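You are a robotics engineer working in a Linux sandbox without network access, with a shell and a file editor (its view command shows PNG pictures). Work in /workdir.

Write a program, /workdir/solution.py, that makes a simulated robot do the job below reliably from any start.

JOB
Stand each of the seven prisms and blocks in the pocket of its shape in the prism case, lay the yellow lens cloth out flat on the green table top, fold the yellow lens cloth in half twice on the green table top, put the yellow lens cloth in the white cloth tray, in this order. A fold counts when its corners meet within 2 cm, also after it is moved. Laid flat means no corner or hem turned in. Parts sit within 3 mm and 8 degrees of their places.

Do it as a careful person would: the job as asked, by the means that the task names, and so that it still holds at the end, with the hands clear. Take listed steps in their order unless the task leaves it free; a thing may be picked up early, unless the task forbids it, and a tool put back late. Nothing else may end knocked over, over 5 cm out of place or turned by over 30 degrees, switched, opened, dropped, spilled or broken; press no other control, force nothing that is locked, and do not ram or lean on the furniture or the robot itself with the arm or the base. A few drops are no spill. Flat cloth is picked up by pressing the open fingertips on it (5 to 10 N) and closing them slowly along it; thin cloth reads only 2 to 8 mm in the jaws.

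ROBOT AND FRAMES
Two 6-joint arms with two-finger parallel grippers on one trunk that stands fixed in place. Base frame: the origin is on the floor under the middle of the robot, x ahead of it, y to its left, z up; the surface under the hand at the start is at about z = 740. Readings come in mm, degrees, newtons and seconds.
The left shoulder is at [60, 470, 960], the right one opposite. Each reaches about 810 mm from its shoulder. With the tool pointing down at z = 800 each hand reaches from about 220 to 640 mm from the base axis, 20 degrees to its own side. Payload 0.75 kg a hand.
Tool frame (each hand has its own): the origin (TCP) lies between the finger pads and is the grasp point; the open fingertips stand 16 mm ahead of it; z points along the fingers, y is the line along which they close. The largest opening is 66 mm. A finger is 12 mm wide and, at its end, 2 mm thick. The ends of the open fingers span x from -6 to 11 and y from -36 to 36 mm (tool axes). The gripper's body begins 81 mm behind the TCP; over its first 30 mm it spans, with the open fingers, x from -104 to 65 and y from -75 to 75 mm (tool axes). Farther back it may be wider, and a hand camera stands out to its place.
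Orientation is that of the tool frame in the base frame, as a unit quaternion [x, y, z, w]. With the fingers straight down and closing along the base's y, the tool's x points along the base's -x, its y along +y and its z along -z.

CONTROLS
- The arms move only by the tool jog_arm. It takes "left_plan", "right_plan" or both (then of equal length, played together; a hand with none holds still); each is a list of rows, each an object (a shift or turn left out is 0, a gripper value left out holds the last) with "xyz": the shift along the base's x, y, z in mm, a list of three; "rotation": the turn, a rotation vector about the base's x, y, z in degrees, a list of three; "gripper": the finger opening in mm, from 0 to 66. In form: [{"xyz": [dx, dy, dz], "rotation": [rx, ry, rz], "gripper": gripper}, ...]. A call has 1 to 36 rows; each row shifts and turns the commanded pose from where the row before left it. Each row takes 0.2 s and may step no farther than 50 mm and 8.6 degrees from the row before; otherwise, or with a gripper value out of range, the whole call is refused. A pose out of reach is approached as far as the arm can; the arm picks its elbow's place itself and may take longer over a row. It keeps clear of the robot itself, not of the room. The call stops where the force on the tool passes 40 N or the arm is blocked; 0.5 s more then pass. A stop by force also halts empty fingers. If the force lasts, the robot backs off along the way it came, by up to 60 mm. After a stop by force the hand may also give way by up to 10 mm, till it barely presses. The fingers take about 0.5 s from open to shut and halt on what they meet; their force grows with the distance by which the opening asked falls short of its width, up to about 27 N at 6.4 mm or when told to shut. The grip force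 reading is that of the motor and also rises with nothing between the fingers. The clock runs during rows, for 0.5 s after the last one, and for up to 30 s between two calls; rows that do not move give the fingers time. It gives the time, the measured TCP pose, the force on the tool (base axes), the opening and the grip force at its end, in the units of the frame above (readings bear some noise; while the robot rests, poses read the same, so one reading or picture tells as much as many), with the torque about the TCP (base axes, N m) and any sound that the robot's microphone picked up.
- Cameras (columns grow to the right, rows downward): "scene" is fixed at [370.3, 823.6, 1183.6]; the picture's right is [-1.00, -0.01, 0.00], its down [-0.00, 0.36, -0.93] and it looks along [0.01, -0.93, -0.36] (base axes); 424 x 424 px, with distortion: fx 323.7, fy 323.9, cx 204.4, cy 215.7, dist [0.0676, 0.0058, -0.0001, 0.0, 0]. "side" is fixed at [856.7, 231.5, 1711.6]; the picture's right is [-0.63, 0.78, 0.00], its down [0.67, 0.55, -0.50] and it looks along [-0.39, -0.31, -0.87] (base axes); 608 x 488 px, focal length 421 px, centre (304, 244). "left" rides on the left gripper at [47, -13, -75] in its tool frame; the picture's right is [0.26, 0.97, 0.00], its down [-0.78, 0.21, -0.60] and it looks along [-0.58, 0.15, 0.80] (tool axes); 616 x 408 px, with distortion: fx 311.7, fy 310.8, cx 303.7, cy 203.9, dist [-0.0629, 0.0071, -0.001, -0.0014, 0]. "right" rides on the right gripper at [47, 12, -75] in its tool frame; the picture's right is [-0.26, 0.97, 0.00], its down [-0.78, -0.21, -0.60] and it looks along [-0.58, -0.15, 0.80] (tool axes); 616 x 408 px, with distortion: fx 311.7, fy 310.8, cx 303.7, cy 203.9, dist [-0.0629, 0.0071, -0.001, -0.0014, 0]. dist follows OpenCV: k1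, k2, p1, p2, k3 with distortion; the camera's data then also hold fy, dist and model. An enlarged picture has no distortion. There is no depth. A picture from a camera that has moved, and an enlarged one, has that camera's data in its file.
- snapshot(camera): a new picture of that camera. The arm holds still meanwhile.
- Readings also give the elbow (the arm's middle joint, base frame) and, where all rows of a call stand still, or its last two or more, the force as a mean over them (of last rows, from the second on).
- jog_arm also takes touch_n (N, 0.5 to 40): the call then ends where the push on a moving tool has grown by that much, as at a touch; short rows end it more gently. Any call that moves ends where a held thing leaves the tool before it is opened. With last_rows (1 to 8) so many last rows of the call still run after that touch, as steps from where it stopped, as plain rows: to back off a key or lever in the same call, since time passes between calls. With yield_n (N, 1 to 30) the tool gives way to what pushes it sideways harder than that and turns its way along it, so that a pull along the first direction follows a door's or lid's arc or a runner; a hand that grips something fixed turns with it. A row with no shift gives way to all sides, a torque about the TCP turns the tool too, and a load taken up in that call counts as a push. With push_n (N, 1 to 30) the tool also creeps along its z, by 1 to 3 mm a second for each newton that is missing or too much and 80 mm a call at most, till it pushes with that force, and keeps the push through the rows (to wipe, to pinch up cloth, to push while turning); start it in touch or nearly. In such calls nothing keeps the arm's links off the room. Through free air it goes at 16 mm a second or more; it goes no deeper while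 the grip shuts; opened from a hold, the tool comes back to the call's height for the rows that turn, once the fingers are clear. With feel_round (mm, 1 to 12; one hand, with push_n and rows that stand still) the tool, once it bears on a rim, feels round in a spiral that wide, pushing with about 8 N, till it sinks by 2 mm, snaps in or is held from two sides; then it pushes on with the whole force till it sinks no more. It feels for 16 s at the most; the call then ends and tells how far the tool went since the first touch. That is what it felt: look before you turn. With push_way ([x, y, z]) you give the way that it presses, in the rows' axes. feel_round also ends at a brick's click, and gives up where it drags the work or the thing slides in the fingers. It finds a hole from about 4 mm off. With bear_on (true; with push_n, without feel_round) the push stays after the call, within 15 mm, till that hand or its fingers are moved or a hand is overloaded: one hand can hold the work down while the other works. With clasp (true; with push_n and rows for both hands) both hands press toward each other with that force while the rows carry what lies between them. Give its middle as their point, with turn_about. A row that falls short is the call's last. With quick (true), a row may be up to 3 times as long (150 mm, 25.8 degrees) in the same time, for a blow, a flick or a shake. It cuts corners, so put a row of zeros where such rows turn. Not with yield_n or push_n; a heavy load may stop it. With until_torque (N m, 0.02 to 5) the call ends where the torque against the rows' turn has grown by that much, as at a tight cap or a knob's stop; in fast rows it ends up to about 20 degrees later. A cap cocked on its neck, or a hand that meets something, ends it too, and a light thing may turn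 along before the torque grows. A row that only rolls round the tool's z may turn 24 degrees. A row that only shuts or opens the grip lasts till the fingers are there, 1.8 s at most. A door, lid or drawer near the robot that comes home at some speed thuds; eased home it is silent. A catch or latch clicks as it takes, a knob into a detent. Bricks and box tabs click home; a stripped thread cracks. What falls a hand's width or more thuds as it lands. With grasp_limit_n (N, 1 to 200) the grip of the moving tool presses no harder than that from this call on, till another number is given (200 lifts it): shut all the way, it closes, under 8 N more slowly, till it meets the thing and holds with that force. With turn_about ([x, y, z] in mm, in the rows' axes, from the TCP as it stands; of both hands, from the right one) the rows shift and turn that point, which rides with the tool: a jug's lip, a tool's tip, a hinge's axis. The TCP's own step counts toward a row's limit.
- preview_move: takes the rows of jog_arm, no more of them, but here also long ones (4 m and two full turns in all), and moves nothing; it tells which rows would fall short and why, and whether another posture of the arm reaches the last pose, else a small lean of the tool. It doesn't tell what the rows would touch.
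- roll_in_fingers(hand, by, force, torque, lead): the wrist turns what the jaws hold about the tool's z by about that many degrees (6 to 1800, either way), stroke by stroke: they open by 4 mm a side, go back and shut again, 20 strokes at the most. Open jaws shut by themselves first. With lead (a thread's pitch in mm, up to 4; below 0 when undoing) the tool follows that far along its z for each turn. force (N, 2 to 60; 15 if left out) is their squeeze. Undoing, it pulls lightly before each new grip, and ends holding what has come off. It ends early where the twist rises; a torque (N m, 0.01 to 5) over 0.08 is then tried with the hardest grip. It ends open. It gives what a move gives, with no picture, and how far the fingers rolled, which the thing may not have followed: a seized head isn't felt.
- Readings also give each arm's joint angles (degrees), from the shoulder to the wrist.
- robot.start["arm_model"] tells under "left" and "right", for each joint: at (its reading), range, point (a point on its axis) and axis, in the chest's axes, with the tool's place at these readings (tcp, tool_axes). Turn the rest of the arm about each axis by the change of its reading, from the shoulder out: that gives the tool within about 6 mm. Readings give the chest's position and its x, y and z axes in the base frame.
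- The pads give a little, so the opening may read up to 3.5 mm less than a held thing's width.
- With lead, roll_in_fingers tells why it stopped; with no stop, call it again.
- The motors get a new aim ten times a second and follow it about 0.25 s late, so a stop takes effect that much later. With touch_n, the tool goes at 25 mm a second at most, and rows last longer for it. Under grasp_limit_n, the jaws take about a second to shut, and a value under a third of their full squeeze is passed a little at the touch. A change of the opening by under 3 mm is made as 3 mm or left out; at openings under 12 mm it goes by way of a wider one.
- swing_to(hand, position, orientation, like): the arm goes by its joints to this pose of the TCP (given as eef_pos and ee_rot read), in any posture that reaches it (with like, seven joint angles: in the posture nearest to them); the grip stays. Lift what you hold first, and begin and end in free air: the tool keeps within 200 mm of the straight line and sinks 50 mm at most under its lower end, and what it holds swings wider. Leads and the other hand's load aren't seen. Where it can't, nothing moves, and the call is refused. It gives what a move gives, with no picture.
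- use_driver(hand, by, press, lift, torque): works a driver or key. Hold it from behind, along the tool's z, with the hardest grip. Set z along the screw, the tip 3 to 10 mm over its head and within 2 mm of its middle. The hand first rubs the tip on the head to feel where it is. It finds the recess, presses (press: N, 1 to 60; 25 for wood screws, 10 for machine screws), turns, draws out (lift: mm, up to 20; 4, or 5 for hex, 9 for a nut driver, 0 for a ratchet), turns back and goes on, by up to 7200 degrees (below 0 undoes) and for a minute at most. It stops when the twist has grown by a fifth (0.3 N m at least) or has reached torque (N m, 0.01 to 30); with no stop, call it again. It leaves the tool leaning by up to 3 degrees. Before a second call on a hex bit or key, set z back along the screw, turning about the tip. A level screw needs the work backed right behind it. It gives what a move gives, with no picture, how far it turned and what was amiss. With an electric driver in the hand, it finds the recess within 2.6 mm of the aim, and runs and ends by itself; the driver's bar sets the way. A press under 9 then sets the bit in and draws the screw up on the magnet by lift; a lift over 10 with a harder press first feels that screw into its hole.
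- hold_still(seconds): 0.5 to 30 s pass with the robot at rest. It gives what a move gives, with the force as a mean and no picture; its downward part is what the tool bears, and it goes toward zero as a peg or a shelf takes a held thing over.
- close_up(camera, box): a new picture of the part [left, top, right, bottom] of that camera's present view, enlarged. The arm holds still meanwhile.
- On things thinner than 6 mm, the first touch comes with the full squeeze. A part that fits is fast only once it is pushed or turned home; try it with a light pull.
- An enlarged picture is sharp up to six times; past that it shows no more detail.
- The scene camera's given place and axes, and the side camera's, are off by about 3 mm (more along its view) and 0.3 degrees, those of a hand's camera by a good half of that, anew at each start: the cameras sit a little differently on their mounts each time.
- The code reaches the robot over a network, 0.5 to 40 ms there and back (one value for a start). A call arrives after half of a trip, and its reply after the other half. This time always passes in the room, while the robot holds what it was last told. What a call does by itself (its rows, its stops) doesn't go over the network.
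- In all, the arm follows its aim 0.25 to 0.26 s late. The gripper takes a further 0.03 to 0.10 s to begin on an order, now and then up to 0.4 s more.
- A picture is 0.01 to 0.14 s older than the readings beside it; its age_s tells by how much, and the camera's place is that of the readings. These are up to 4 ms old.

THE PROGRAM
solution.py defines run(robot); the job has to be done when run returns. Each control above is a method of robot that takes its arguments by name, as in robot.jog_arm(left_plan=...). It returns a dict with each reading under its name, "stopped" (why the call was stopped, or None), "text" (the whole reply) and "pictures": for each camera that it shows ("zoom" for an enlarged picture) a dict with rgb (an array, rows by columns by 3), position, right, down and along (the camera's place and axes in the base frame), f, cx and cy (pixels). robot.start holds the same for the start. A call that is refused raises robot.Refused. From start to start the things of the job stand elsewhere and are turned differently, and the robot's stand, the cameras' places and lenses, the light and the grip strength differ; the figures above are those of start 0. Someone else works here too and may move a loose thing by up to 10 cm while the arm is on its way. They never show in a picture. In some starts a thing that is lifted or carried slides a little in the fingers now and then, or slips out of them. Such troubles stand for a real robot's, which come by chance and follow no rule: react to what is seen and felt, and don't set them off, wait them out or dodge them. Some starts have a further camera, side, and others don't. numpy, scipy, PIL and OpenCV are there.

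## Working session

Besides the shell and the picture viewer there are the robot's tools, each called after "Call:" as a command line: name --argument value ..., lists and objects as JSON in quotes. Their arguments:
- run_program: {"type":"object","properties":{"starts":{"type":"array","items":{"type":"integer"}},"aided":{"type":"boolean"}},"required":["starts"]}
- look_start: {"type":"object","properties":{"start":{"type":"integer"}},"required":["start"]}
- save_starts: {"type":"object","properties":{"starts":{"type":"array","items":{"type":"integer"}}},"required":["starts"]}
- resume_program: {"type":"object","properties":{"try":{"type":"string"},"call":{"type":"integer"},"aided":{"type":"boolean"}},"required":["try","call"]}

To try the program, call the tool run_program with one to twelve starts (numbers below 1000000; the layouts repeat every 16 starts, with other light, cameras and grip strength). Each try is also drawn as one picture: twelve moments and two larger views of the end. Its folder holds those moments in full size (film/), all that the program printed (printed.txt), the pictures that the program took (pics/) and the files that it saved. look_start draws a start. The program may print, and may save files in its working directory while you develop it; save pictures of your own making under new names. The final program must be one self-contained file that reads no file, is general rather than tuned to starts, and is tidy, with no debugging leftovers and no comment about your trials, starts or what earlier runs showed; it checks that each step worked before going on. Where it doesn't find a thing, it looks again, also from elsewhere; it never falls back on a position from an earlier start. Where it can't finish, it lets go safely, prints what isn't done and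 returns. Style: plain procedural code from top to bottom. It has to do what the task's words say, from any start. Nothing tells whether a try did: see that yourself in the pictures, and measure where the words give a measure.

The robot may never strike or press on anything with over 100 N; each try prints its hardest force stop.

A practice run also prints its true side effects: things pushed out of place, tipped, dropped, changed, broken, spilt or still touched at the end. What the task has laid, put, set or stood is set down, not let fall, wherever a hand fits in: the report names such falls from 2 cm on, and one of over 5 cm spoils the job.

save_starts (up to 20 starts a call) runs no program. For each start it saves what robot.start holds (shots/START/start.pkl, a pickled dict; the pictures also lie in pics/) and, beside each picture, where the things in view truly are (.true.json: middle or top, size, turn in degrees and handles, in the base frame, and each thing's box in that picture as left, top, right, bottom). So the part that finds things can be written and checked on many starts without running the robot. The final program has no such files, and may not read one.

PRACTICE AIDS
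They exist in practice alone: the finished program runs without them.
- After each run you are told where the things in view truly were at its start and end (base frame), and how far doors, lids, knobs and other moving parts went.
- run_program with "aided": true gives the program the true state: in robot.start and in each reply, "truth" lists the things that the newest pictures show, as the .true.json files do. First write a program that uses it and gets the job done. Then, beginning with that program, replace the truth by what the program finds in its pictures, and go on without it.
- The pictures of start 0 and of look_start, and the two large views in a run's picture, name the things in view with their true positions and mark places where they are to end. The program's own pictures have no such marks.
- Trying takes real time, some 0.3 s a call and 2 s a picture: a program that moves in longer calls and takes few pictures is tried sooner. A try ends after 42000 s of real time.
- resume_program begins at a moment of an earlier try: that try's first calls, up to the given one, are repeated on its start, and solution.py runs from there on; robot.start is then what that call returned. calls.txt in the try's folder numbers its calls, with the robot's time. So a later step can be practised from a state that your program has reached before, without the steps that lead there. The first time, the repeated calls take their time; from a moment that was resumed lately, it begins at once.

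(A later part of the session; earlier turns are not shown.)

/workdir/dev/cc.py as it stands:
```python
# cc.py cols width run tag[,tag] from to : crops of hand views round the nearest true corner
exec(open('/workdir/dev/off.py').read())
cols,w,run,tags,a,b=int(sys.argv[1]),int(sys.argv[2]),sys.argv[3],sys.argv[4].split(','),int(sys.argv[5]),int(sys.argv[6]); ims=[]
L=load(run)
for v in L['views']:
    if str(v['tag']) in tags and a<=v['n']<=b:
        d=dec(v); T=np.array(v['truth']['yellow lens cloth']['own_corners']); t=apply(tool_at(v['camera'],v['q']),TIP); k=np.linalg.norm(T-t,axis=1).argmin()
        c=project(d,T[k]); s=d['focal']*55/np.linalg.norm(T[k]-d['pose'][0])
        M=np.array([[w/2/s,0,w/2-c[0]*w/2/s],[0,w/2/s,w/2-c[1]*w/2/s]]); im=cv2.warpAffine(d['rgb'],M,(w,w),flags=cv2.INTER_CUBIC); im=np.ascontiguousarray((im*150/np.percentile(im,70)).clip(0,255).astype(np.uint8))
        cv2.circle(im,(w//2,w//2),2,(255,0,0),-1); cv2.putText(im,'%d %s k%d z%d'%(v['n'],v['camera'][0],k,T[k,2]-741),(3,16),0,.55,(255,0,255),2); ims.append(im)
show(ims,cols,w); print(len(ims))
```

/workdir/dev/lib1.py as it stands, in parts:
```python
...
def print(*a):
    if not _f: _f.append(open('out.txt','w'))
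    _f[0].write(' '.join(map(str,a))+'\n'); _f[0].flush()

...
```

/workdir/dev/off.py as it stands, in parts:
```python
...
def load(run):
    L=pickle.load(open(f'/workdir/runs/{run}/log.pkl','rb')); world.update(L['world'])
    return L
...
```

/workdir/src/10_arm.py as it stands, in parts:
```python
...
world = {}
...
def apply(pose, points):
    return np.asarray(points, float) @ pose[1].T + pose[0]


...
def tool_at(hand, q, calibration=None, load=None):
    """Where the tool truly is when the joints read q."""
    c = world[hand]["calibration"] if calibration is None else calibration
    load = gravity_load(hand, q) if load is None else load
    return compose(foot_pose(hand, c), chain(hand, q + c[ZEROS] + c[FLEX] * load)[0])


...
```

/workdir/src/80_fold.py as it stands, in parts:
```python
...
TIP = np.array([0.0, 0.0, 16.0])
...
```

Call:
run_program --starts '[1,12,13,4]' --aided true

```text
start 1: the program ran to its end; ended at 419 s after 211 calls; force stops 0; side effects: none; picture: runs/027_start1/film.png
truly, at the start (base frame, mm): prism case middle [589.0, 359.0, 749.0], turned -54.0 degrees; triangular prism middle [312.0, 317.0, 761.0], turned -65.0 degrees; half round block middle [307.0, 475.0, 761.0], turned -98.0 degrees; right angle prism middle [387.0, 527.0, 761.0], turned 12.0 degrees; oblong block middle [303.0, 395.0, 761.0], turned -10.0 degrees; round rod lens middle [398.0, 250.0, 755.0], turned 97.0 degrees; splitter cube middle [365.0, 428.0, 761.0], turned -70.0 degrees; trapezoid prism middle [383.0, 337.0, 761.0], turned 130.0 degrees; yellow lens cloth middle [562.0, -253.0, 755.0], its own corners [[566.0, -176.0, 741.0], [595.0, -231.0, 742.0], [619.0, -382.0, 741.0], [512.0, -257.0, 745.0]], 23%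 lying open; green table top top [635.0, 350.0, 740.0], turned -90.0 degrees; white cloth tray inside top [383.0, -244.0, 743.0], turned -106.0 degrees; white cloth tray middle [383.0, -244.0, 752.0], turned -106.0 degrees; black pad middle [335.0, 400.0, 743.0], turned -90.0 degrees
truly, at the end (base frame, mm): prism case middle [589.0, 359.0, 749.0], turned -54.0 degrees; triangular prism middle [312.0, 317.0, 761.0], turned -65.0 degrees; half round block middle [307.0, 475.0, 761.0], turned -98.0 degrees; right angle prism middle [387.0, 527.0, 761.0], turned 12.0 degrees; oblong block middle [303.0, 395.0, 761.0], turned -10.0 degrees; round rod lens middle [398.0, 250.0, 755.0], turned 97.0 degrees; splitter cube middle [365.0, 428.0, 761.0], turned -70.0 degrees; trapezoid prism middle [383.0, 337.0, 761.0], turned 130.0 degrees; yellow lens cloth middle [436.0, 63.0, 741.0], its own corners [[331.0, 238.0, 752.0], [272.0, -34.0, 744.0], [543.0, -112.0, 745.0], [603.0, 160.0, 741.0]], 98% lying open; green table top top [635.0, 350.0, 740.0], turned -90.0 degrees; white cloth tray inside top [383.0, -244.0, 743.0], turned -106.0 degrees; white cloth tray middle [383.0, -244.0, 752.0], turned -106.0 degrees; black pad middle [335.0, 400.0, 743.0], turned -90.0 degrees

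start 12: the program ran to its end; ended at 445 s after 216 calls; force stops 0; side effects: none; picture: runs/027_start12/film.png
truly, at the start (base frame, mm): prism case middle [587.0, 369.0, 749.0], turned -179.0 degrees; triangular prism middle [310.0, 313.0, 761.0], turned -63.0 degrees; half round block middle [300.0, 470.0, 761.0], turned -96.0 degrees; right angle prism middle [359.0, 538.0, 758.0], turned 113.0 degrees; oblong block middle [295.0, 407.0, 761.0], turned -81.0 degrees; round rod lens middle [365.0, 305.0, 761.0], turned -88.0 degrees; splitter cube middle [360.0, 425.0, 761.0], turned -68.0 degrees; trapezoid prism middle [361.0, 363.0, 761.0], turned -100.0 degrees; yellow lens cloth middle [609.0, -305.0, 758.0], its own corners [[552.0, -225.0, 741.0], [629.0, -269.0, 741.0], [699.0, -425.0, 741.0], [553.0, -307.0, 763.0]], 22% lying open; green table top top [635.0, 350.0, 740.0], turned -90.0 degrees; white cloth tray inside top [359.0, -247.0, 743.0], turned -84.0 degrees; white cloth tray middle [359.0, -247.0, 752.0], turned -84.0 degrees; black pad middle [331.0, 396.0, 743.0], turned -88.0 degrees
truly, at the end (base frame, mm): prism case middle [587.0, 369.0, 749.0], turned -179.0 degrees; triangular prism middle [310.0, 313.0, 761.0], turned -63.0 degrees; half round block middle [300.0, 470.0, 761.0], turned -96.0 degrees; right angle prism middle [359.0, 538.0, 758.0], turned 113.0 degrees; oblong block middle [295.0, 407.0, 761.0], turned -81.0 degrees; round rod lens middle [365.0, 305.0, 761.0], turned -88.0 degrees; splitter cube middle [360.0, 425.0, 761.0], turned -68.0 degrees; trapezoid prism middle [361.0, 363.0, 761.0], turned -100.0 degrees; yellow lens cloth middle [410.0, 53.0, 742.0], its own corners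 [[260.0, 190.0, 741.0], [273.0, -72.0, 741.0], [557.0, -82.0, 754.0], [541.0, 184.0, 741.0]], 96% lying open; green table top top [635.0, 350.0, 740.0], turned -90.0 degrees; white cloth tray inside top [359.0, -247.0, 743.0], turned -84.0 degrees; white cloth tray middle [359.0, -247.0, 752.0], turned -84.0 degrees; black pad middle [331.0, 396.0, 743.0], turned -88.0 degrees

start 13: the program ran to its end; ended at 551 s after 270 calls; force stops 0; side effects: none; picture: runs/027_start13/film.png
truly, at the start (base frame, mm): prism case middle [589.0, 407.0, 749.0], turned 28.0 degrees; triangular prism middle [302.0, 316.0, 761.0], turned -66.0 degrees; half round block middle [298.0, 473.0, 761.0], turned -99.0 degrees; right angle prism middle [359.0, 509.0, 761.0], turned -39.0 degrees; oblong block middle [294.0, 393.0, 761.0], turned -11.0 degrees; round rod lens middle [385.0, 257.0, 758.0], turned -56.0 degrees; splitter cube middle [365.0, 435.0, 761.0], turned -95.0 degrees; trapezoid prism middle [375.0, 337.0, 761.0], turned -167.0 degrees; yellow lens cloth middle [611.0, -298.0, 755.0], its own corners [[575.0, -217.0, 741.0], [640.0, -278.0, 741.0], [683.0, -424.0, 741.0], [572.0, -355.0, 741.0]], 22% lying open; green table top top [635.0, 350.0, 740.0], turned -90.0 degrees; white cloth tray inside top [368.0, -220.0, 743.0], turned -85.0 degrees; white cloth tray middle [368.0, -220.0, 752.0], turned -85.0 degrees; black pad middle [326.0, 398.0, 743.0], turned -91.0 degrees
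truly, at the end (base frame, mm): prism case middle [589.0, 407.0, 749.0], turned 28.0 degrees; triangular prism middle [302.0, 316.0, 761.0], turned -66.0 degrees; half round block middle [298.0, 473.0, 761.0], turned -99.0 degrees; right angle prism middle [359.0, 509.0, 761.0], turned -39.0 degrees; oblong block middle [294.0, 393.0, 761.0], turned -11.0 degrees; round rod lens middle [384.0, 257.0, 758.0], turned -56.0 degrees; splitter cube middle [365.0, 435.0, 761.0], turned -95.0 degrees; trapezoid prism middle [375.0, 337.0, 761.0], turned -167.0 degrees; yellow lens cloth middle [513.0, 132.0, 747.0], its own corners [[487.0, 288.0, 750.0], [453.0, 127.0, 748.0], [572.0, -46.0, 741.0], [435.0, 112.0, 745.0]], 37% lying open; green table top top [635.0, 350.0, 740.0], turned -90.0 degrees; white cloth tray inside top [368.0, -220.0, 743.0], turned -85.0 degrees; white cloth tray middle [368.0, -220.0, 752.0], turned -85.0 degrees; black pad middle [326.0, 398.0, 743.0], turned -91.0 degrees

start 4: the program ran to its end; ended at 545 s after 288 calls; force stops 0; side effects: none; picture: runs/027_start4/film.png
truly, at the start (base frame, mm): prism case middle [584.0, 200.0, 749.0], turned -50.0 degrees; triangular prism middle [313.0, 132.0, 761.0], turned -165.0 degrees; half round block middle [294.0, 276.0, 761.0], turned -88.0 degrees; right angle prism middle [357.0, 328.0, 761.0], turned -38.0 degrees; oblong block middle [303.0, 211.0, 761.0], turned -8.0 degrees; round rod lens middle [381.0, 122.0, 761.0], turned -80.0 degrees; splitter cube middle [359.0, 240.0, 761.0], turned -60.0 degrees; trapezoid prism middle [370.0, 178.0, 761.0], turned -92.0 degrees; yellow lens cloth middle [596.0, -466.0, 757.0], its own corners [[605.0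, -364.0, 743.0], [602.0, -464.0, 741.0], [629.0, -601.0, 741.0], [539.0, -517.0, 753.0]], 22% lying open; green table top top [635.0, 150.0, 740.0], turned -90.0 degrees; white cloth tray inside top [385.0, -420.0, 743.0], turned -83.0 degrees; black pad middle [334.0, 207.0, 743.0], turned -80.0 degrees; white cloth tray middle [385.0, -420.0, 752.0], turned -83.0 degrees
truly, at the end (base frame, mm): prism case middle [584.0, 200.0, 749.0], turned -50.0 degrees; triangular prism middle [313.0, 132.0, 761.0], turned -165.0 degrees; half round block middle [294.0, 276.0, 761.0], turned -88.0 degrees; right angle prism middle [357.0, 328.0, 761.0], turned -38.0 degrees; oblong block middle [303.0, 211.0, 761.0], turned -8.0 degrees; round rod lens middle [381.0, 122.0, 761.0], turned -80.0 degrees; splitter cube middle [359.0, 240.0, 761.0], turned -60.0 degrees; trapezoid prism middle [370.0, 178.0, 761.0], turned -92.0 degrees; yellow lens cloth middle [387.0, -116.0, 742.0], its own corners [[251.0, 25.0, 756.0], [531.0, 15.0, 741.0], [529.0, -263.0, 749.0], [243.0, -248.0, 758.0]], 96% lying open; green table top top [635.0, 150.0, 740.0], turned -90.0 degrees; white cloth tray inside top [385.0, -420.0, 743.0], turned -83.0 degrees; black pad middle [334.0, 207.0, 743.0], turned -80.0 degrees; white cloth tray middle [385.0, -420.0, 752.0], turned -83.0 degrees
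```

```bash
cd /workdir; python3 dev/top.py 9 205 027_start1 027_start12 027_start13 027_start4; for s in 1 12; do echo == $s; grep -E "SEE|HELD|press_and|stretch|PLAN|STOP|Error" runs/027_start$s/out.txt | cut -c1-190 | sed 's/\.0\b//g; s/, /,/g'; done
```

```text
== 1
[43 68s] SEE area 0.21 [ 54. 214.  78. 226.] 37.57 ([[566,-176,741],[595,-231,742],[619,-382,741],[512,-257,745]],0.23,793)
[50 84s]   press_and_close () -> None open 66 1.6
[51 84s] STOPPED jog_arm stopped in row 3 (right hand): the held thing left the tool; the commanded pose is now the measured one
[54 90s] SEE area 0.21 [ 61. 213.  76. 200.] 37.21 ([[562,-179,741],[597,-229,741],[624,-385,741],[515,-267,742]],0.24,791)
[62 110s]   press_and_close () -> None open 66 2.7
[65 123s]  HELD {'r': ([337,140,747],2.5,[])}
[70 131s] SEE area 0.35 [ 76. 317.  96. 288.] 28.86 ([[466,-145,752],[529,-60,751],[382,187,742],[393,63,751]],0.39,771)
[78 144s]   press_and_close () -> None open 2 1.6
[83 154s]   stretch () -> 287.48 open 2 1.6
[86 162s]  HELD {'l': ([610,145,760],2,[(2,[51,-28,-10])]),'r': ([534,-128,750],1.6,[(1,[-17,5,-5])])}
[91 169s] SEE area 0.80 [214. 288. 278. 277.] 17.18 ([[304,55,741],[529,-124,741],[666,113,742],[504,262,747]],0.85,767)
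[99 186s]   press_and_close () -> None open 3.6 0
[108 206s]   press_and_close () -> None open 3.2 1.3
[109 206s] STOPPED jog_arm stopped in row 4 (right hand): the held thing left the tool; the commanded pose is now the measured one
[113 216s] NO PLAN ([513.9,240.9,797.1],[513.9,240.9,915.6],[540.4,227,1025.4],[593.3,199.2,1135.1],[699.2,143.6,1179],[778.6,101.9,1179])
[115 221s]  HELD {'l': ([443,41,772],2,[(3,[-3,3,11])])}
[120 227s] SEE area 0.41 [320. 115. 173. 232.] 37.79 ([[385,199,745],[456,-64,741],[676,39,743],[465,87,770]],0.45,777)
[126 242s]   press_and_close () -> None open 1.6 65.7
[126 242s] NO PLAN ([402.6,185.7,797.1],[402.6,185.7,915.6],[440.2,177.3,1025.4],[515.4,160.6,1135.1],[665.8,127,1179],[778.6,101.9,1179])
[127 242s]  HELD {'l': ([403,186,743],1.6,[(0,[-3,6,12])])}
[132 254s] SEE area 0.41 [326. 107. 181. 232.] 35.95 ([[384,204,745],[453,-62,741],[676,39,743],[465,89,769]],0.45,776)
[140 271s]   press_and_close () -> None open 2.3 2.1
[146 282s]   stretch () -> 271.90 open 1.8 2
[149 289s]  HELD {'l': ([336,213,747],1.8,[(0,[-1,4,7])]),'r': ([268,-51,747],2,[(1,[-2,1,-1])])}
[154 296s] SEE area 0.91 [285. 277. 271. 279.] 10.33 ([[299,226,754],[257,-46,741],[529,-103,745],[583,180,741]],0.97,754)
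[162 313s]   press_and_close () -> None open 2.9 2.9
[166 322s]   stretch () -> 263.94 open 2 2
[169 329s]  HELD {'l': ([603,135,748],2,[(3,[-3,5,-4])]),'r': ([535,-118,749],2,[(2,[4,10,1])])}
[174 336s] SEE area 0.91 [289. 282. 274. 276.] 8.36 ([[334,218,753],[270,-55,741],[543,-127,749],[607,140,741]],0.97,753)
[181 344s] STOPPED jog_arm stopped in row 8 (left hand): the held thing left the tool; the commanded pose is now the measured one
[182 349s]   press_and_close () -> None open 1.6 1.8
[186 358s]   stretch () -> 264.88 open 1.4 1.7
[189 366s]  HELD {'l': ([335,210,748],1.4,[(0,[-13,4,12])]),'r': ([266,-46,748],1.7,[(1,[-15,14,9])])}
[194 372s] SEE area 0.92 [289. 270. 280. 276.] 16.46 ([[326,221,753],[240,-39,744],[501,-143,746],[594,122,741]],0.98,753)
[202 394s]   press_and_close () -> None open 1.6 2.9
[206 403s]   stretch () -> 251.11 open 1.6 1.8
[209 410s]  HELD {'l': ([602,130,748],1.6,[(3,[-14,23,2])]),'r': ([536,-109,747],1.8,[(2,[-4,0,8])])}
== 12
[43 68s] SEE area 0.19 [ 53. 237.  42. 236.] 45.35 ([[552,-225,741],[629,-269,741],[699,-425,741],[553,-307,763]],0.22,807)
[50 84s]   press_and_close () -> None open 65.9 2.2
[53 97s]  HELD {'r': ([278,185,744],1.8,[(2,[-4,-6,-3])])}
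[58 104s] SEE area 0.29 [372.  19. 276. 154.] 22.10 ([[558,-31,758],[447,104,745],[277,175,753],[473,34,749]],0.33,767)
[65 127s]   press_and_close () -> None open 0 2.2
[73 140s]   press_and_close () -> None open 0 2.2
[82 158s]   press_and_close () -> None open 2.9 2.2
[88 169s]   stretch () -> 186.81 open 2.9 2.2
[91 176s]  HELD {'l': ([537,150,748],2.9,[(2,[-48,28,-8])]),'r': ([542,-31,753],2.2,[(0,[-24,-13,12])])}
[96 183s] SEE area 0.36 [ 85. 317.  13. 298.] 108.81 ([[549,-55,764],[385,127,741],[489,178,740],[365,103,741]],0.38,769)
[102 190s] SEE area 0.35 [297. 162. 256.  24.] 47.36 ([[549,-55,764],[385,127,741],[489,178,740],[365,103,741]],0.38,769)
[110 205s]   press_and_close () -> None open 1.4 65.5
[113 218s]  HELD {'l': ([276,4,746],1.4,[(3,[-5,-3,-1])])}
[118 224s] SEE area 0.40 [296.  31. 328.  59.] 82.45 ([[449,48,741],[532,139,741],[410,65,756],[265,0,741]],0.44,775)
[126 241s]   press_and_close () -> None open 2.9 2.2
[135 254s] STOPPED jog_arm stopped in row 2 (right hand): the held thing left the tool; the commanded pose is now the measured one
[135 256s]   stretch () -> 347.52 open 1.4 0.7
[137 262s]  HELD {'l': ([539,235,754],1.4,[(1,[-1,49,10])])}
[142 279s] SEE area 0.37 [364.  28. 330.  65.] 84.70 ([[372,254,741],[552,289,749],[342,270,775],[223,136,734]],0.39,794)
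[150 299s]   press_and_close () -> None open 65.9 7.9
[153 314s]  HELD {'r': ([282,182,744],7.9,[(3,[2,-50,-3])])}
[158 320s] SEE area 0.45 [339. 169. 275.  30.] 56.24 ([[390,-20,741],[610,27,741],[442,-19,746],[282,132,741]],0.5,771)
[165 338s]   press_and_close () -> None open 2.2 1.8
[166 338s] STOPPED jog_arm stopped in row 5 (right hand): the held thing left the tool; the commanded pose is now the measured one
[172 360s]  HELD {'l': ([280,-0,746],2.2,[(1,[6,-4,-5])])}
[177 367s] SEE area 0.35 [246.  67. 306. 135.] 38.79 ([[510,85,756],[289,-9,752],[447,149,743],[569,77,754]],0.39,769)
[185 380s]   press_and_close () -> None open 1.4 1.8
[191 390s]   stretch () -> 268.33 open 1.4 1.4
[194 398s]  HELD {'l': ([263,194,747],1.4,[(0,[47,-27,19])]),'r': ([262,-73,746],1.4,[(1,[-3,-1,8])])}
[199 409s] SEE area 0.73 [207. 277. 254. 263.] 13.18 ([[317,172,758],[248,-72,766],[487,-44,757],[462,210,741]],0.78,766)
[207 426s]   press_and_close () -> None open 1.8 2.9
[211 434s]   stretch () -> 237.73 open 1.8 1.4
[214 441s]  HELD {'l': ([537,180,748],1.8,[(3,[-4,-2,0])]),'r': ([540,-57,749],1.4,[(2,[-20,-23,15])])}
```

View /workdir/v/a.png

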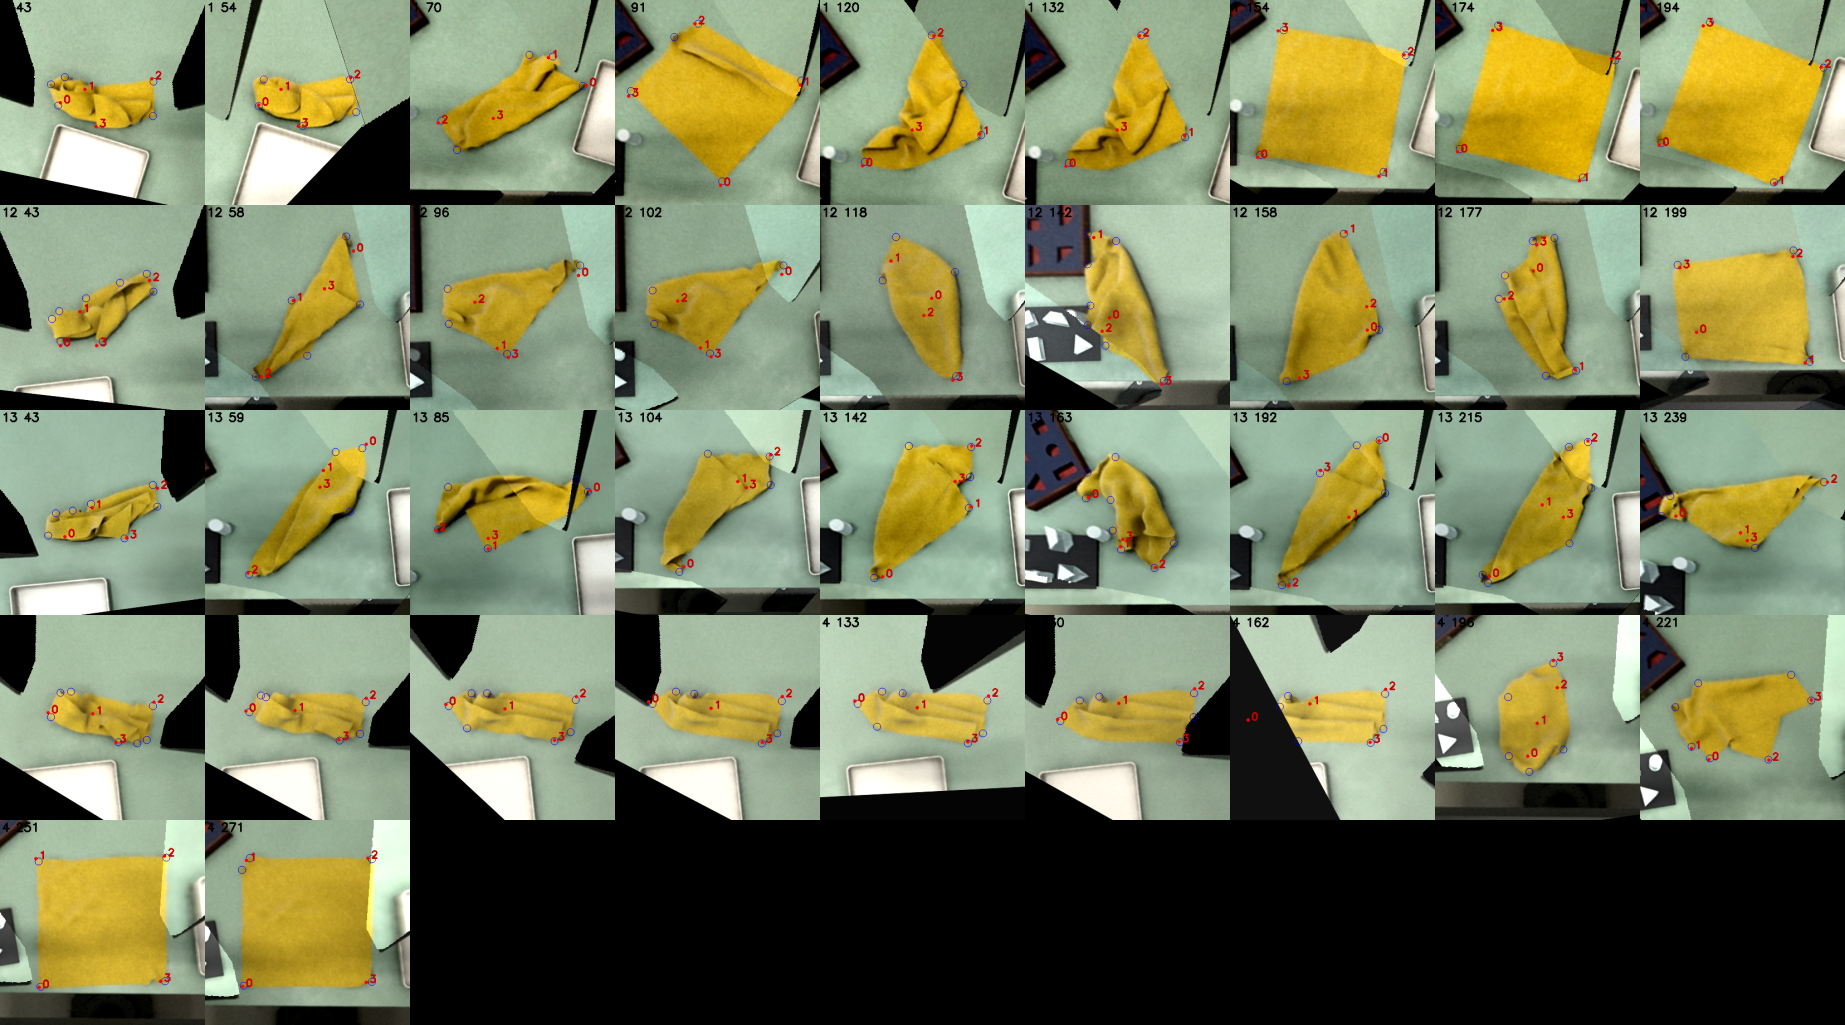

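```bash
cd /workdir && python3 - <<'E'
import sys
s=open('dev/cc.py').read()
s=s.replace("cols,w,run,tags,a,b=int(sys.argv[1]),int(sys.argv[2]),sys.argv[3],sys.argv[4].split(','),int(sys.argv[5]),int(sys.argv[6]); ims=[]\nL=load(run)\nfor v in L['views']:\n    if","cols,w,tags=int(sys.argv[1]),int(sys.argv[2]),sys.argv[3].split(','); ims=[]\nfor spec in sys.argv[4:]:\n  run,a,b=spec.split(':'); a,b=int(a),int(b); L=load(run)\n  for v in L['views']:\n    if").replace("*55/","*42/")
open('dev/cc.py','w').write(s)
E
python3 dev/cc.py 8 225 hover,held 027_start1:133:999 027_start4:245:999; for s in 13 4; do echo == $s; grep -E "SEE|HELD|press_and|stretch|PLAN|STOP|Error" runs/027_start$s/out.txt | cut -c1-150 | sed 's/\.0\b//g; s/, /,/g; s/press_and_close () -> None//; s/; the commanded.*//; s/jog_arm stopped in//; s/SEE area \(....\) .*(\[\[/SEE \1 [[/'; done
```

```text
26
== 13
[43 72s] SEE 0.19 [[575,-217,741],[640,-278,741],[683,-424,741],[572,-355,741]],0.22,795)
[51 89s]    open 65.9 2
[54 101s]  HELD {'r': ([286,188,751],2,[(2,[5,8,20])])}
[59 108s] SEE 0.33 [[571,-57,741],[512,40,741],[282,208,748],[475,47,741]],0.38,777)
[67 117s] STOPPED  row 6 (left hand): the held thing left the tool
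[68 125s]    open 1.6 2
[77 139s]   stretch () -> 371.85 open 1.6 3.9
[80 145s]  HELD {'l': ([535,268,748],1.6,[]),'r': ([570,-95,753],3.9,[(0,[-8,-4,-13])])}
[85 157s] SEE 0.36 [[575,-141,741],[443,88,743],[485,205,742],[467,87,741]],0.38,780)
[92 172s]    open 1.6 2.3
[99 198s]  HELD {'r': ([285,187,750],2.3,[(0,[1,-24,-4])])}
[104 205s] SEE 0.32 [[271,160,748],[462,39,742],[522,-35,754],[449,20,742]],0.35,768)
[112 219s]    open 1.6 1.2
[113 219s]  HELD {'r': ([276,186,749],1.2,[(0,[4,-11,-6])])}
[121 236s]    open 1.6 2
[130 251s]   stretch () -> 317.31 open 1.6 1.6
[131 251s]  HELD {'l': ([472,239,1096],1.6,[])}
[137 272s]  HELD {'r': ([286,189,753],1.6,[(0,[0,-10,-1])])}
[142 278s] SEE 0.44 [[274,181,753],[431,-18,741],[567,-20,751],[488,18,753]],0.48,760)
[150 300s]    open 2 7.8
[156 310s] STOPPED  row 2 (right hand): the held thing left the tool
[156 312s]   stretch () -> 307.10 open 1.6 0
[158 319s]  HELD {'l': ([538,238,755],1.6,[])}
[163 326s] SEE 0.28 [[464,294,746],[353,223,741],[307,144,753],[369,218,745]],0.32,784)
[171 345s]    open 0 1.6
[180 362s]    open 3.1 1.6
[187 388s]  HELD {'r': ([284,187,750],1.6,[(2,[1,-13,7])])}
[192 399s] SEE 0.35 [[593,-14,758],[422,53,740],[268,188,757],[527,117,741]],0.38,764)
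[198 411s]    open 65.5 17.2
[207 435s]    open 65.5 2.3
[210 446s]  HELD {'r': ([287,188,751],1.6,[(0,[1,-16,1])])}
[215 453s] SEE 0.38 [[284,173,765],[444,55,740],[588,-48,749],[416,7,741]],0.42,765)
[223 465s]    open 2 1.6
[231 479s]   stretch () -> 316.27 open 2 1.6
[234 486s]  HELD {'l': ([538,241,748],2,[]),'r': ([570,-70,754],1.6,[(2,[-6,-4,-7])])}
[239 497s] SEE 0.34 [[494,292,756],[456,147,754],[570,-47,743],[439,133,749]],0.36,772)
[247 514s]    open 0 2.7
[256 527s]    open 0 2.7
[265 544s]    open 0 2.7
[268 548s]  HELD {'r': ([575,-24,746],2.7,[(2,[-5,-10,-1])])}
== 4
[47 77s] SEE 0.20 [[605,-364,743],[602,-464,741],[629,-601,741],[539,-517,753]],0.22,802)
[54 94s]    open 65.9 0
[62 109s]    open 65.9 0
[70 123s]    open 65.9 0
[74 130s] SEE 0.22 [[603,-354,741],[604,-464,741],[631,-624,741],[539,-563,746]],0.26,798)
[81 139s] STOPPED  row 8 (right hand): the held thing left the tool
[82 143s]    open 65.9 0
[91 158s]    open 65.9 0
[99 183s]    open 65.9 0
[103 190s] SEE 0.25 [[615,-330,741],[606,-462,741],[633,-622,741],[535,-573,741]],0.29,794)
[111 203s]    open 65.9 0
[119 218s]    open 65.9 0
[127 232s]    open 65.9 0
[133 242s] SEE 0.27 [[623,-320,741],[608,-460,741],[634,-620,741],[532,-574,741]],0.31,792)
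[140 254s]    open 65.9 0
[148 269s]    open 65.9 0
[156 284s]    open 65.9 0
[162 294s] SEE 0.30 [[595,-340,741],[631,-478,741],[663,-648,741],[545,-613,741]],0.34,789)
[170 307s]    open 65.9 0
[179 321s]    open 65.9 0
[188 341s]    open 65.9 2.2
[191 355s]  HELD {'r': ([278,-22,746],2.2,[(0,[6,-25,-5])])}
[196 362s] SEE 0.29 [[283,-48,741],[357,-69,741],[437,-114,741],[498,-105,744]],0.33,781)
[203 371s] STOPPED  row 7 (left hand): the held thing left the tool
[204 379s]    open 1.8 1.8
[213 394s]   stretch () -> 278.55 open 2.2 1.4
[216 401s]  HELD {'l': ([538,20,752],2.2,[]),'r': ([538,-252,749],1.4,[(3,[1,2,2])])}
[221 408s] SEE 0.43 [[394,0,742],[419,39,743],[393,-135,741],[528,-230,747]],0.45,769)
[229 424s]    open 0 1.4
[237 447s]    open 1.8 1.8
[242 456s]   stretch () -> 252.38 open 1.8 1.4
[246 466s]  HELD {'l': ([261,9,749],1.8,[(0,[8,10,27])]),'r': ([262,-242,749],1.4,[(3,[3,-2,13])])}
[251 473s] SEE 0.90 [[237,29,748],[526,37,741],[533,-252,750],[251,-243,757]],0.96,757)
[259 485s]    open 1.8 1.4
[263 494s]   stretch () -> 254.97 open 1.4 1.4
[266 501s]  HELD {'l': ([541,11,750],1.4,[(1,[2,3,-5])]),'r': ([538,-241,748],1.4,[(2,[3,1,15])])}
[271 507s] SEE 0.91 [[269,31,748],[551,22,741],[556,-251,753],[278,-247,760]],0.97,760)
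[279 516s] STOPPED  row 8 (right hand): the held thing left the tool
[280 525s]    open 1.4 1.4
[283 533s]   stretch () -> 244.97 open 1.4 1.4
[286 541s]  HELD {'l': ([262,7,748],1.4,[(0,[4,4,16])]),'r': ([262,-236,749],1.4,[(3,[2,2,23])])}
```

View /workdir/v/a.png

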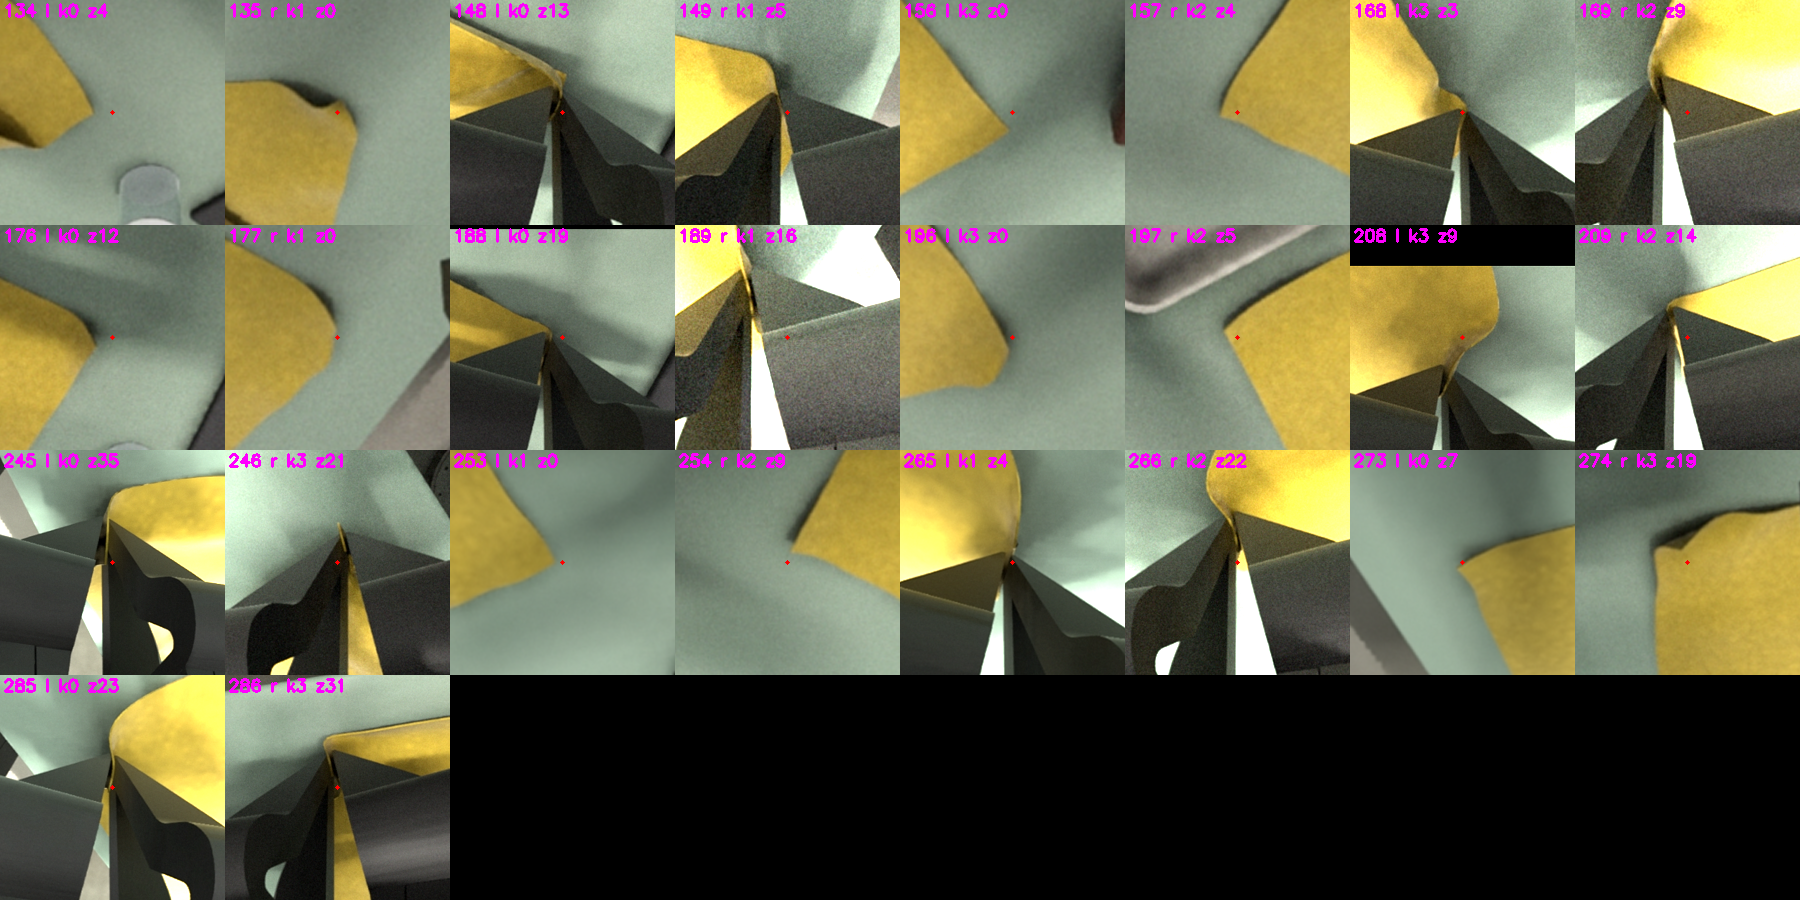

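```bash
cd /workdir && grep -E "inspect" runs/027_start4/out.txt | head -15 | cut -c1-100; python3 dev/cc.py 8 225 hover 027_start4:47:190; python3 - <<'E'
exec(open('/workdir/dev/off.py').read())
L=load('027_start4')
for h,b,path,q,r,o in L['moves']:
    P=tool_at(h,path[-1]); Q=tool_at(h,q)
    if apply(P,TIP)[2]<742: print(h[0],(apply(Q,TIP)-apply(P,TIP)).round(),apply(Q,TIP).round(),'roll',np.degrees(Q[1][2,1]).round(1),end=' | ')
print(world['right']['calibration'])
E
```

```text
[50 81s]  inspect {'r': ([620.0, -600.0], [620.0, -601.0], 42, 15, 2)}
[58 100s]  inspect {'r': ([620.0, -601.0], [620.0, -607.0], 42, 15, 2)}
[66 114s]  inspect {'r': ([620.0, -607.0], [625.0, -616.0], 42, 15, 2)}
[77 134s]  inspect {'r': ([599.0, -361.0], [600.0, -359.0], 9, 15, 3)}
[86 148s]  inspect {'r': ([600.0, -359.0], [606.0, -347.0], 9, 15, 3)}
[95 173s]  inspect {'r': ([606.0, -347.0], [606.0, -338.0], 9, 15, 3)}
[106 194s]  inspect {'r': ([612.0, -336.0], [609.0, -335.0], -3, 15, 1)}
[115 209s]  inspect {'r': ([609.0, -335.0], [614.0, -332.0], -3, 15, 1)}
[123 223s]  inspect {'r': ([614.0, -332.0], [614.0, -328.0], -3, 15, 1)}
[136 246s]  inspect {'r': ([624.0, -618.0], [626.0, -619.0], 31, 15, 1)}
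[144 260s]  inspect {'r': ([626.0, -619.0], [634.0, -626.0], 31, 15, 1)}
[152 274s]  inspect {'r': ([634.0, -626.0], [646.0, -637.0], 31, 15, 1)}
[165 298s]  inspect {'r': ([648.0, -431.0], [644.0, -438.0], -67, 15, 3)}
[174 312s]  inspect {'r': ([644.0, -438.0], [646.0, -438.0], -67, 15, 3)}
[183 327s]  inspect {'r': ([646.0, -438.0], [647.0, -438.0], -67, 15, 3)}
15
r [1. 1. 5.] [ 618. -593.  744.] roll 0.0 | r [ 4. -0.  5.] [ 619. -598.  744.] roll -0.5 | r [3. 0. 5.] [ 619. -600.  744.] roll -0.5 | r [4. 1. 6.] [ 608. -364.  744.] roll 0.1 | r [ 0. -0.  6.] [ 611. -357.  744.] roll -0.0 | r [3. 0. 6.] [ 614. -355.  745.] roll 0.1 | r [1. 0. 6.] [ 612. -341.  744.] roll 0.1 | r [2. 1. 6.] [ 619. -341.  745.] roll 0.6 | r [5. 0. 6.] [ 620. -346.  745.] roll 0.3 | r [ 5. -2.  6.] [ 629. -614.  744.] roll -0.9 | r [ 2. -0.  5.] [ 633. -616.  744.] roll -0.5 | r [ 4. -1.  6.] [ 642. -621.  744.] roll -0.6 | r [3. 1. 8.] [ 641. -440.  746.] roll 0.7 | r [ 2. -0.  8.] [ 639. -443.  747.] roll 0.4 | r [ 4. -0.  8.] [ 635. -446.  747.] roll 0.8 | l [ 1. -2.  6.] [288. -12. 743.] roll -0.5 | r [4. 4. 6.] [490. -96. 745.] roll -0.4 | l [ 3. -3.  6.] [405. -10. 745.] roll 0.6 | r [ 1. -0.  5.] [ 528. -220.  742.] roll 0.0 | l [ 1. -2.  6.] [403. -10. 745.] roll 0.4 | l [ 2. -3.  7.] [521.  24. 746.] roll -0.3 | r [-0.  1.  5.] [ 524. -244.  742.] roll 0.2 | l [ 0. -2.  5.] [271.  15. 744.] roll 0.7 | r [2. 1. 4.] [ 287. -248.  741.] roll 0.0 | [ 0.09  0.53  0.08 -0.83  1.55  0.7   0.   -0.02 -0.01  0.23  0.19 -0.   -0.01 -0.29 -0.58  0.08 -0.53  0.01 -1.69 -2.61  2.38 -0.2  -0.1   0.02]/workdir/dev/cc.py:10: RuntimeWarning: invalid value encountered in divide
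  M=np.array([[w/2/s,0,w/2-c[0]*w/2/s],[0,w/2/s,w/2-c[1]*w/2/s]]); im=cv2.warpAffine(d['rgb'],M,(w,w),flags=cv2.INTER_CUBIC); im=np.ascontiguousarray((im*150/np.percentile(im,70)).clip(0,255).astype(np.uint8))
/workdir/dev/cc.py:10: RuntimeWarning: invalid value encountered in cast
  M=np.array([[w/2/s,0,w/2-c[0]*w/2/s],[0,w/2/s,w/2-c[1]*w/2/s]]); im=cv2.warpAffine(d['rgb'],M,(w,w),flags=cv2.INTER_CUBIC); im=np.ascontiguousarray((im*150/np.percentile(im,70)).clip(0,255).astype(np.uint8))
```

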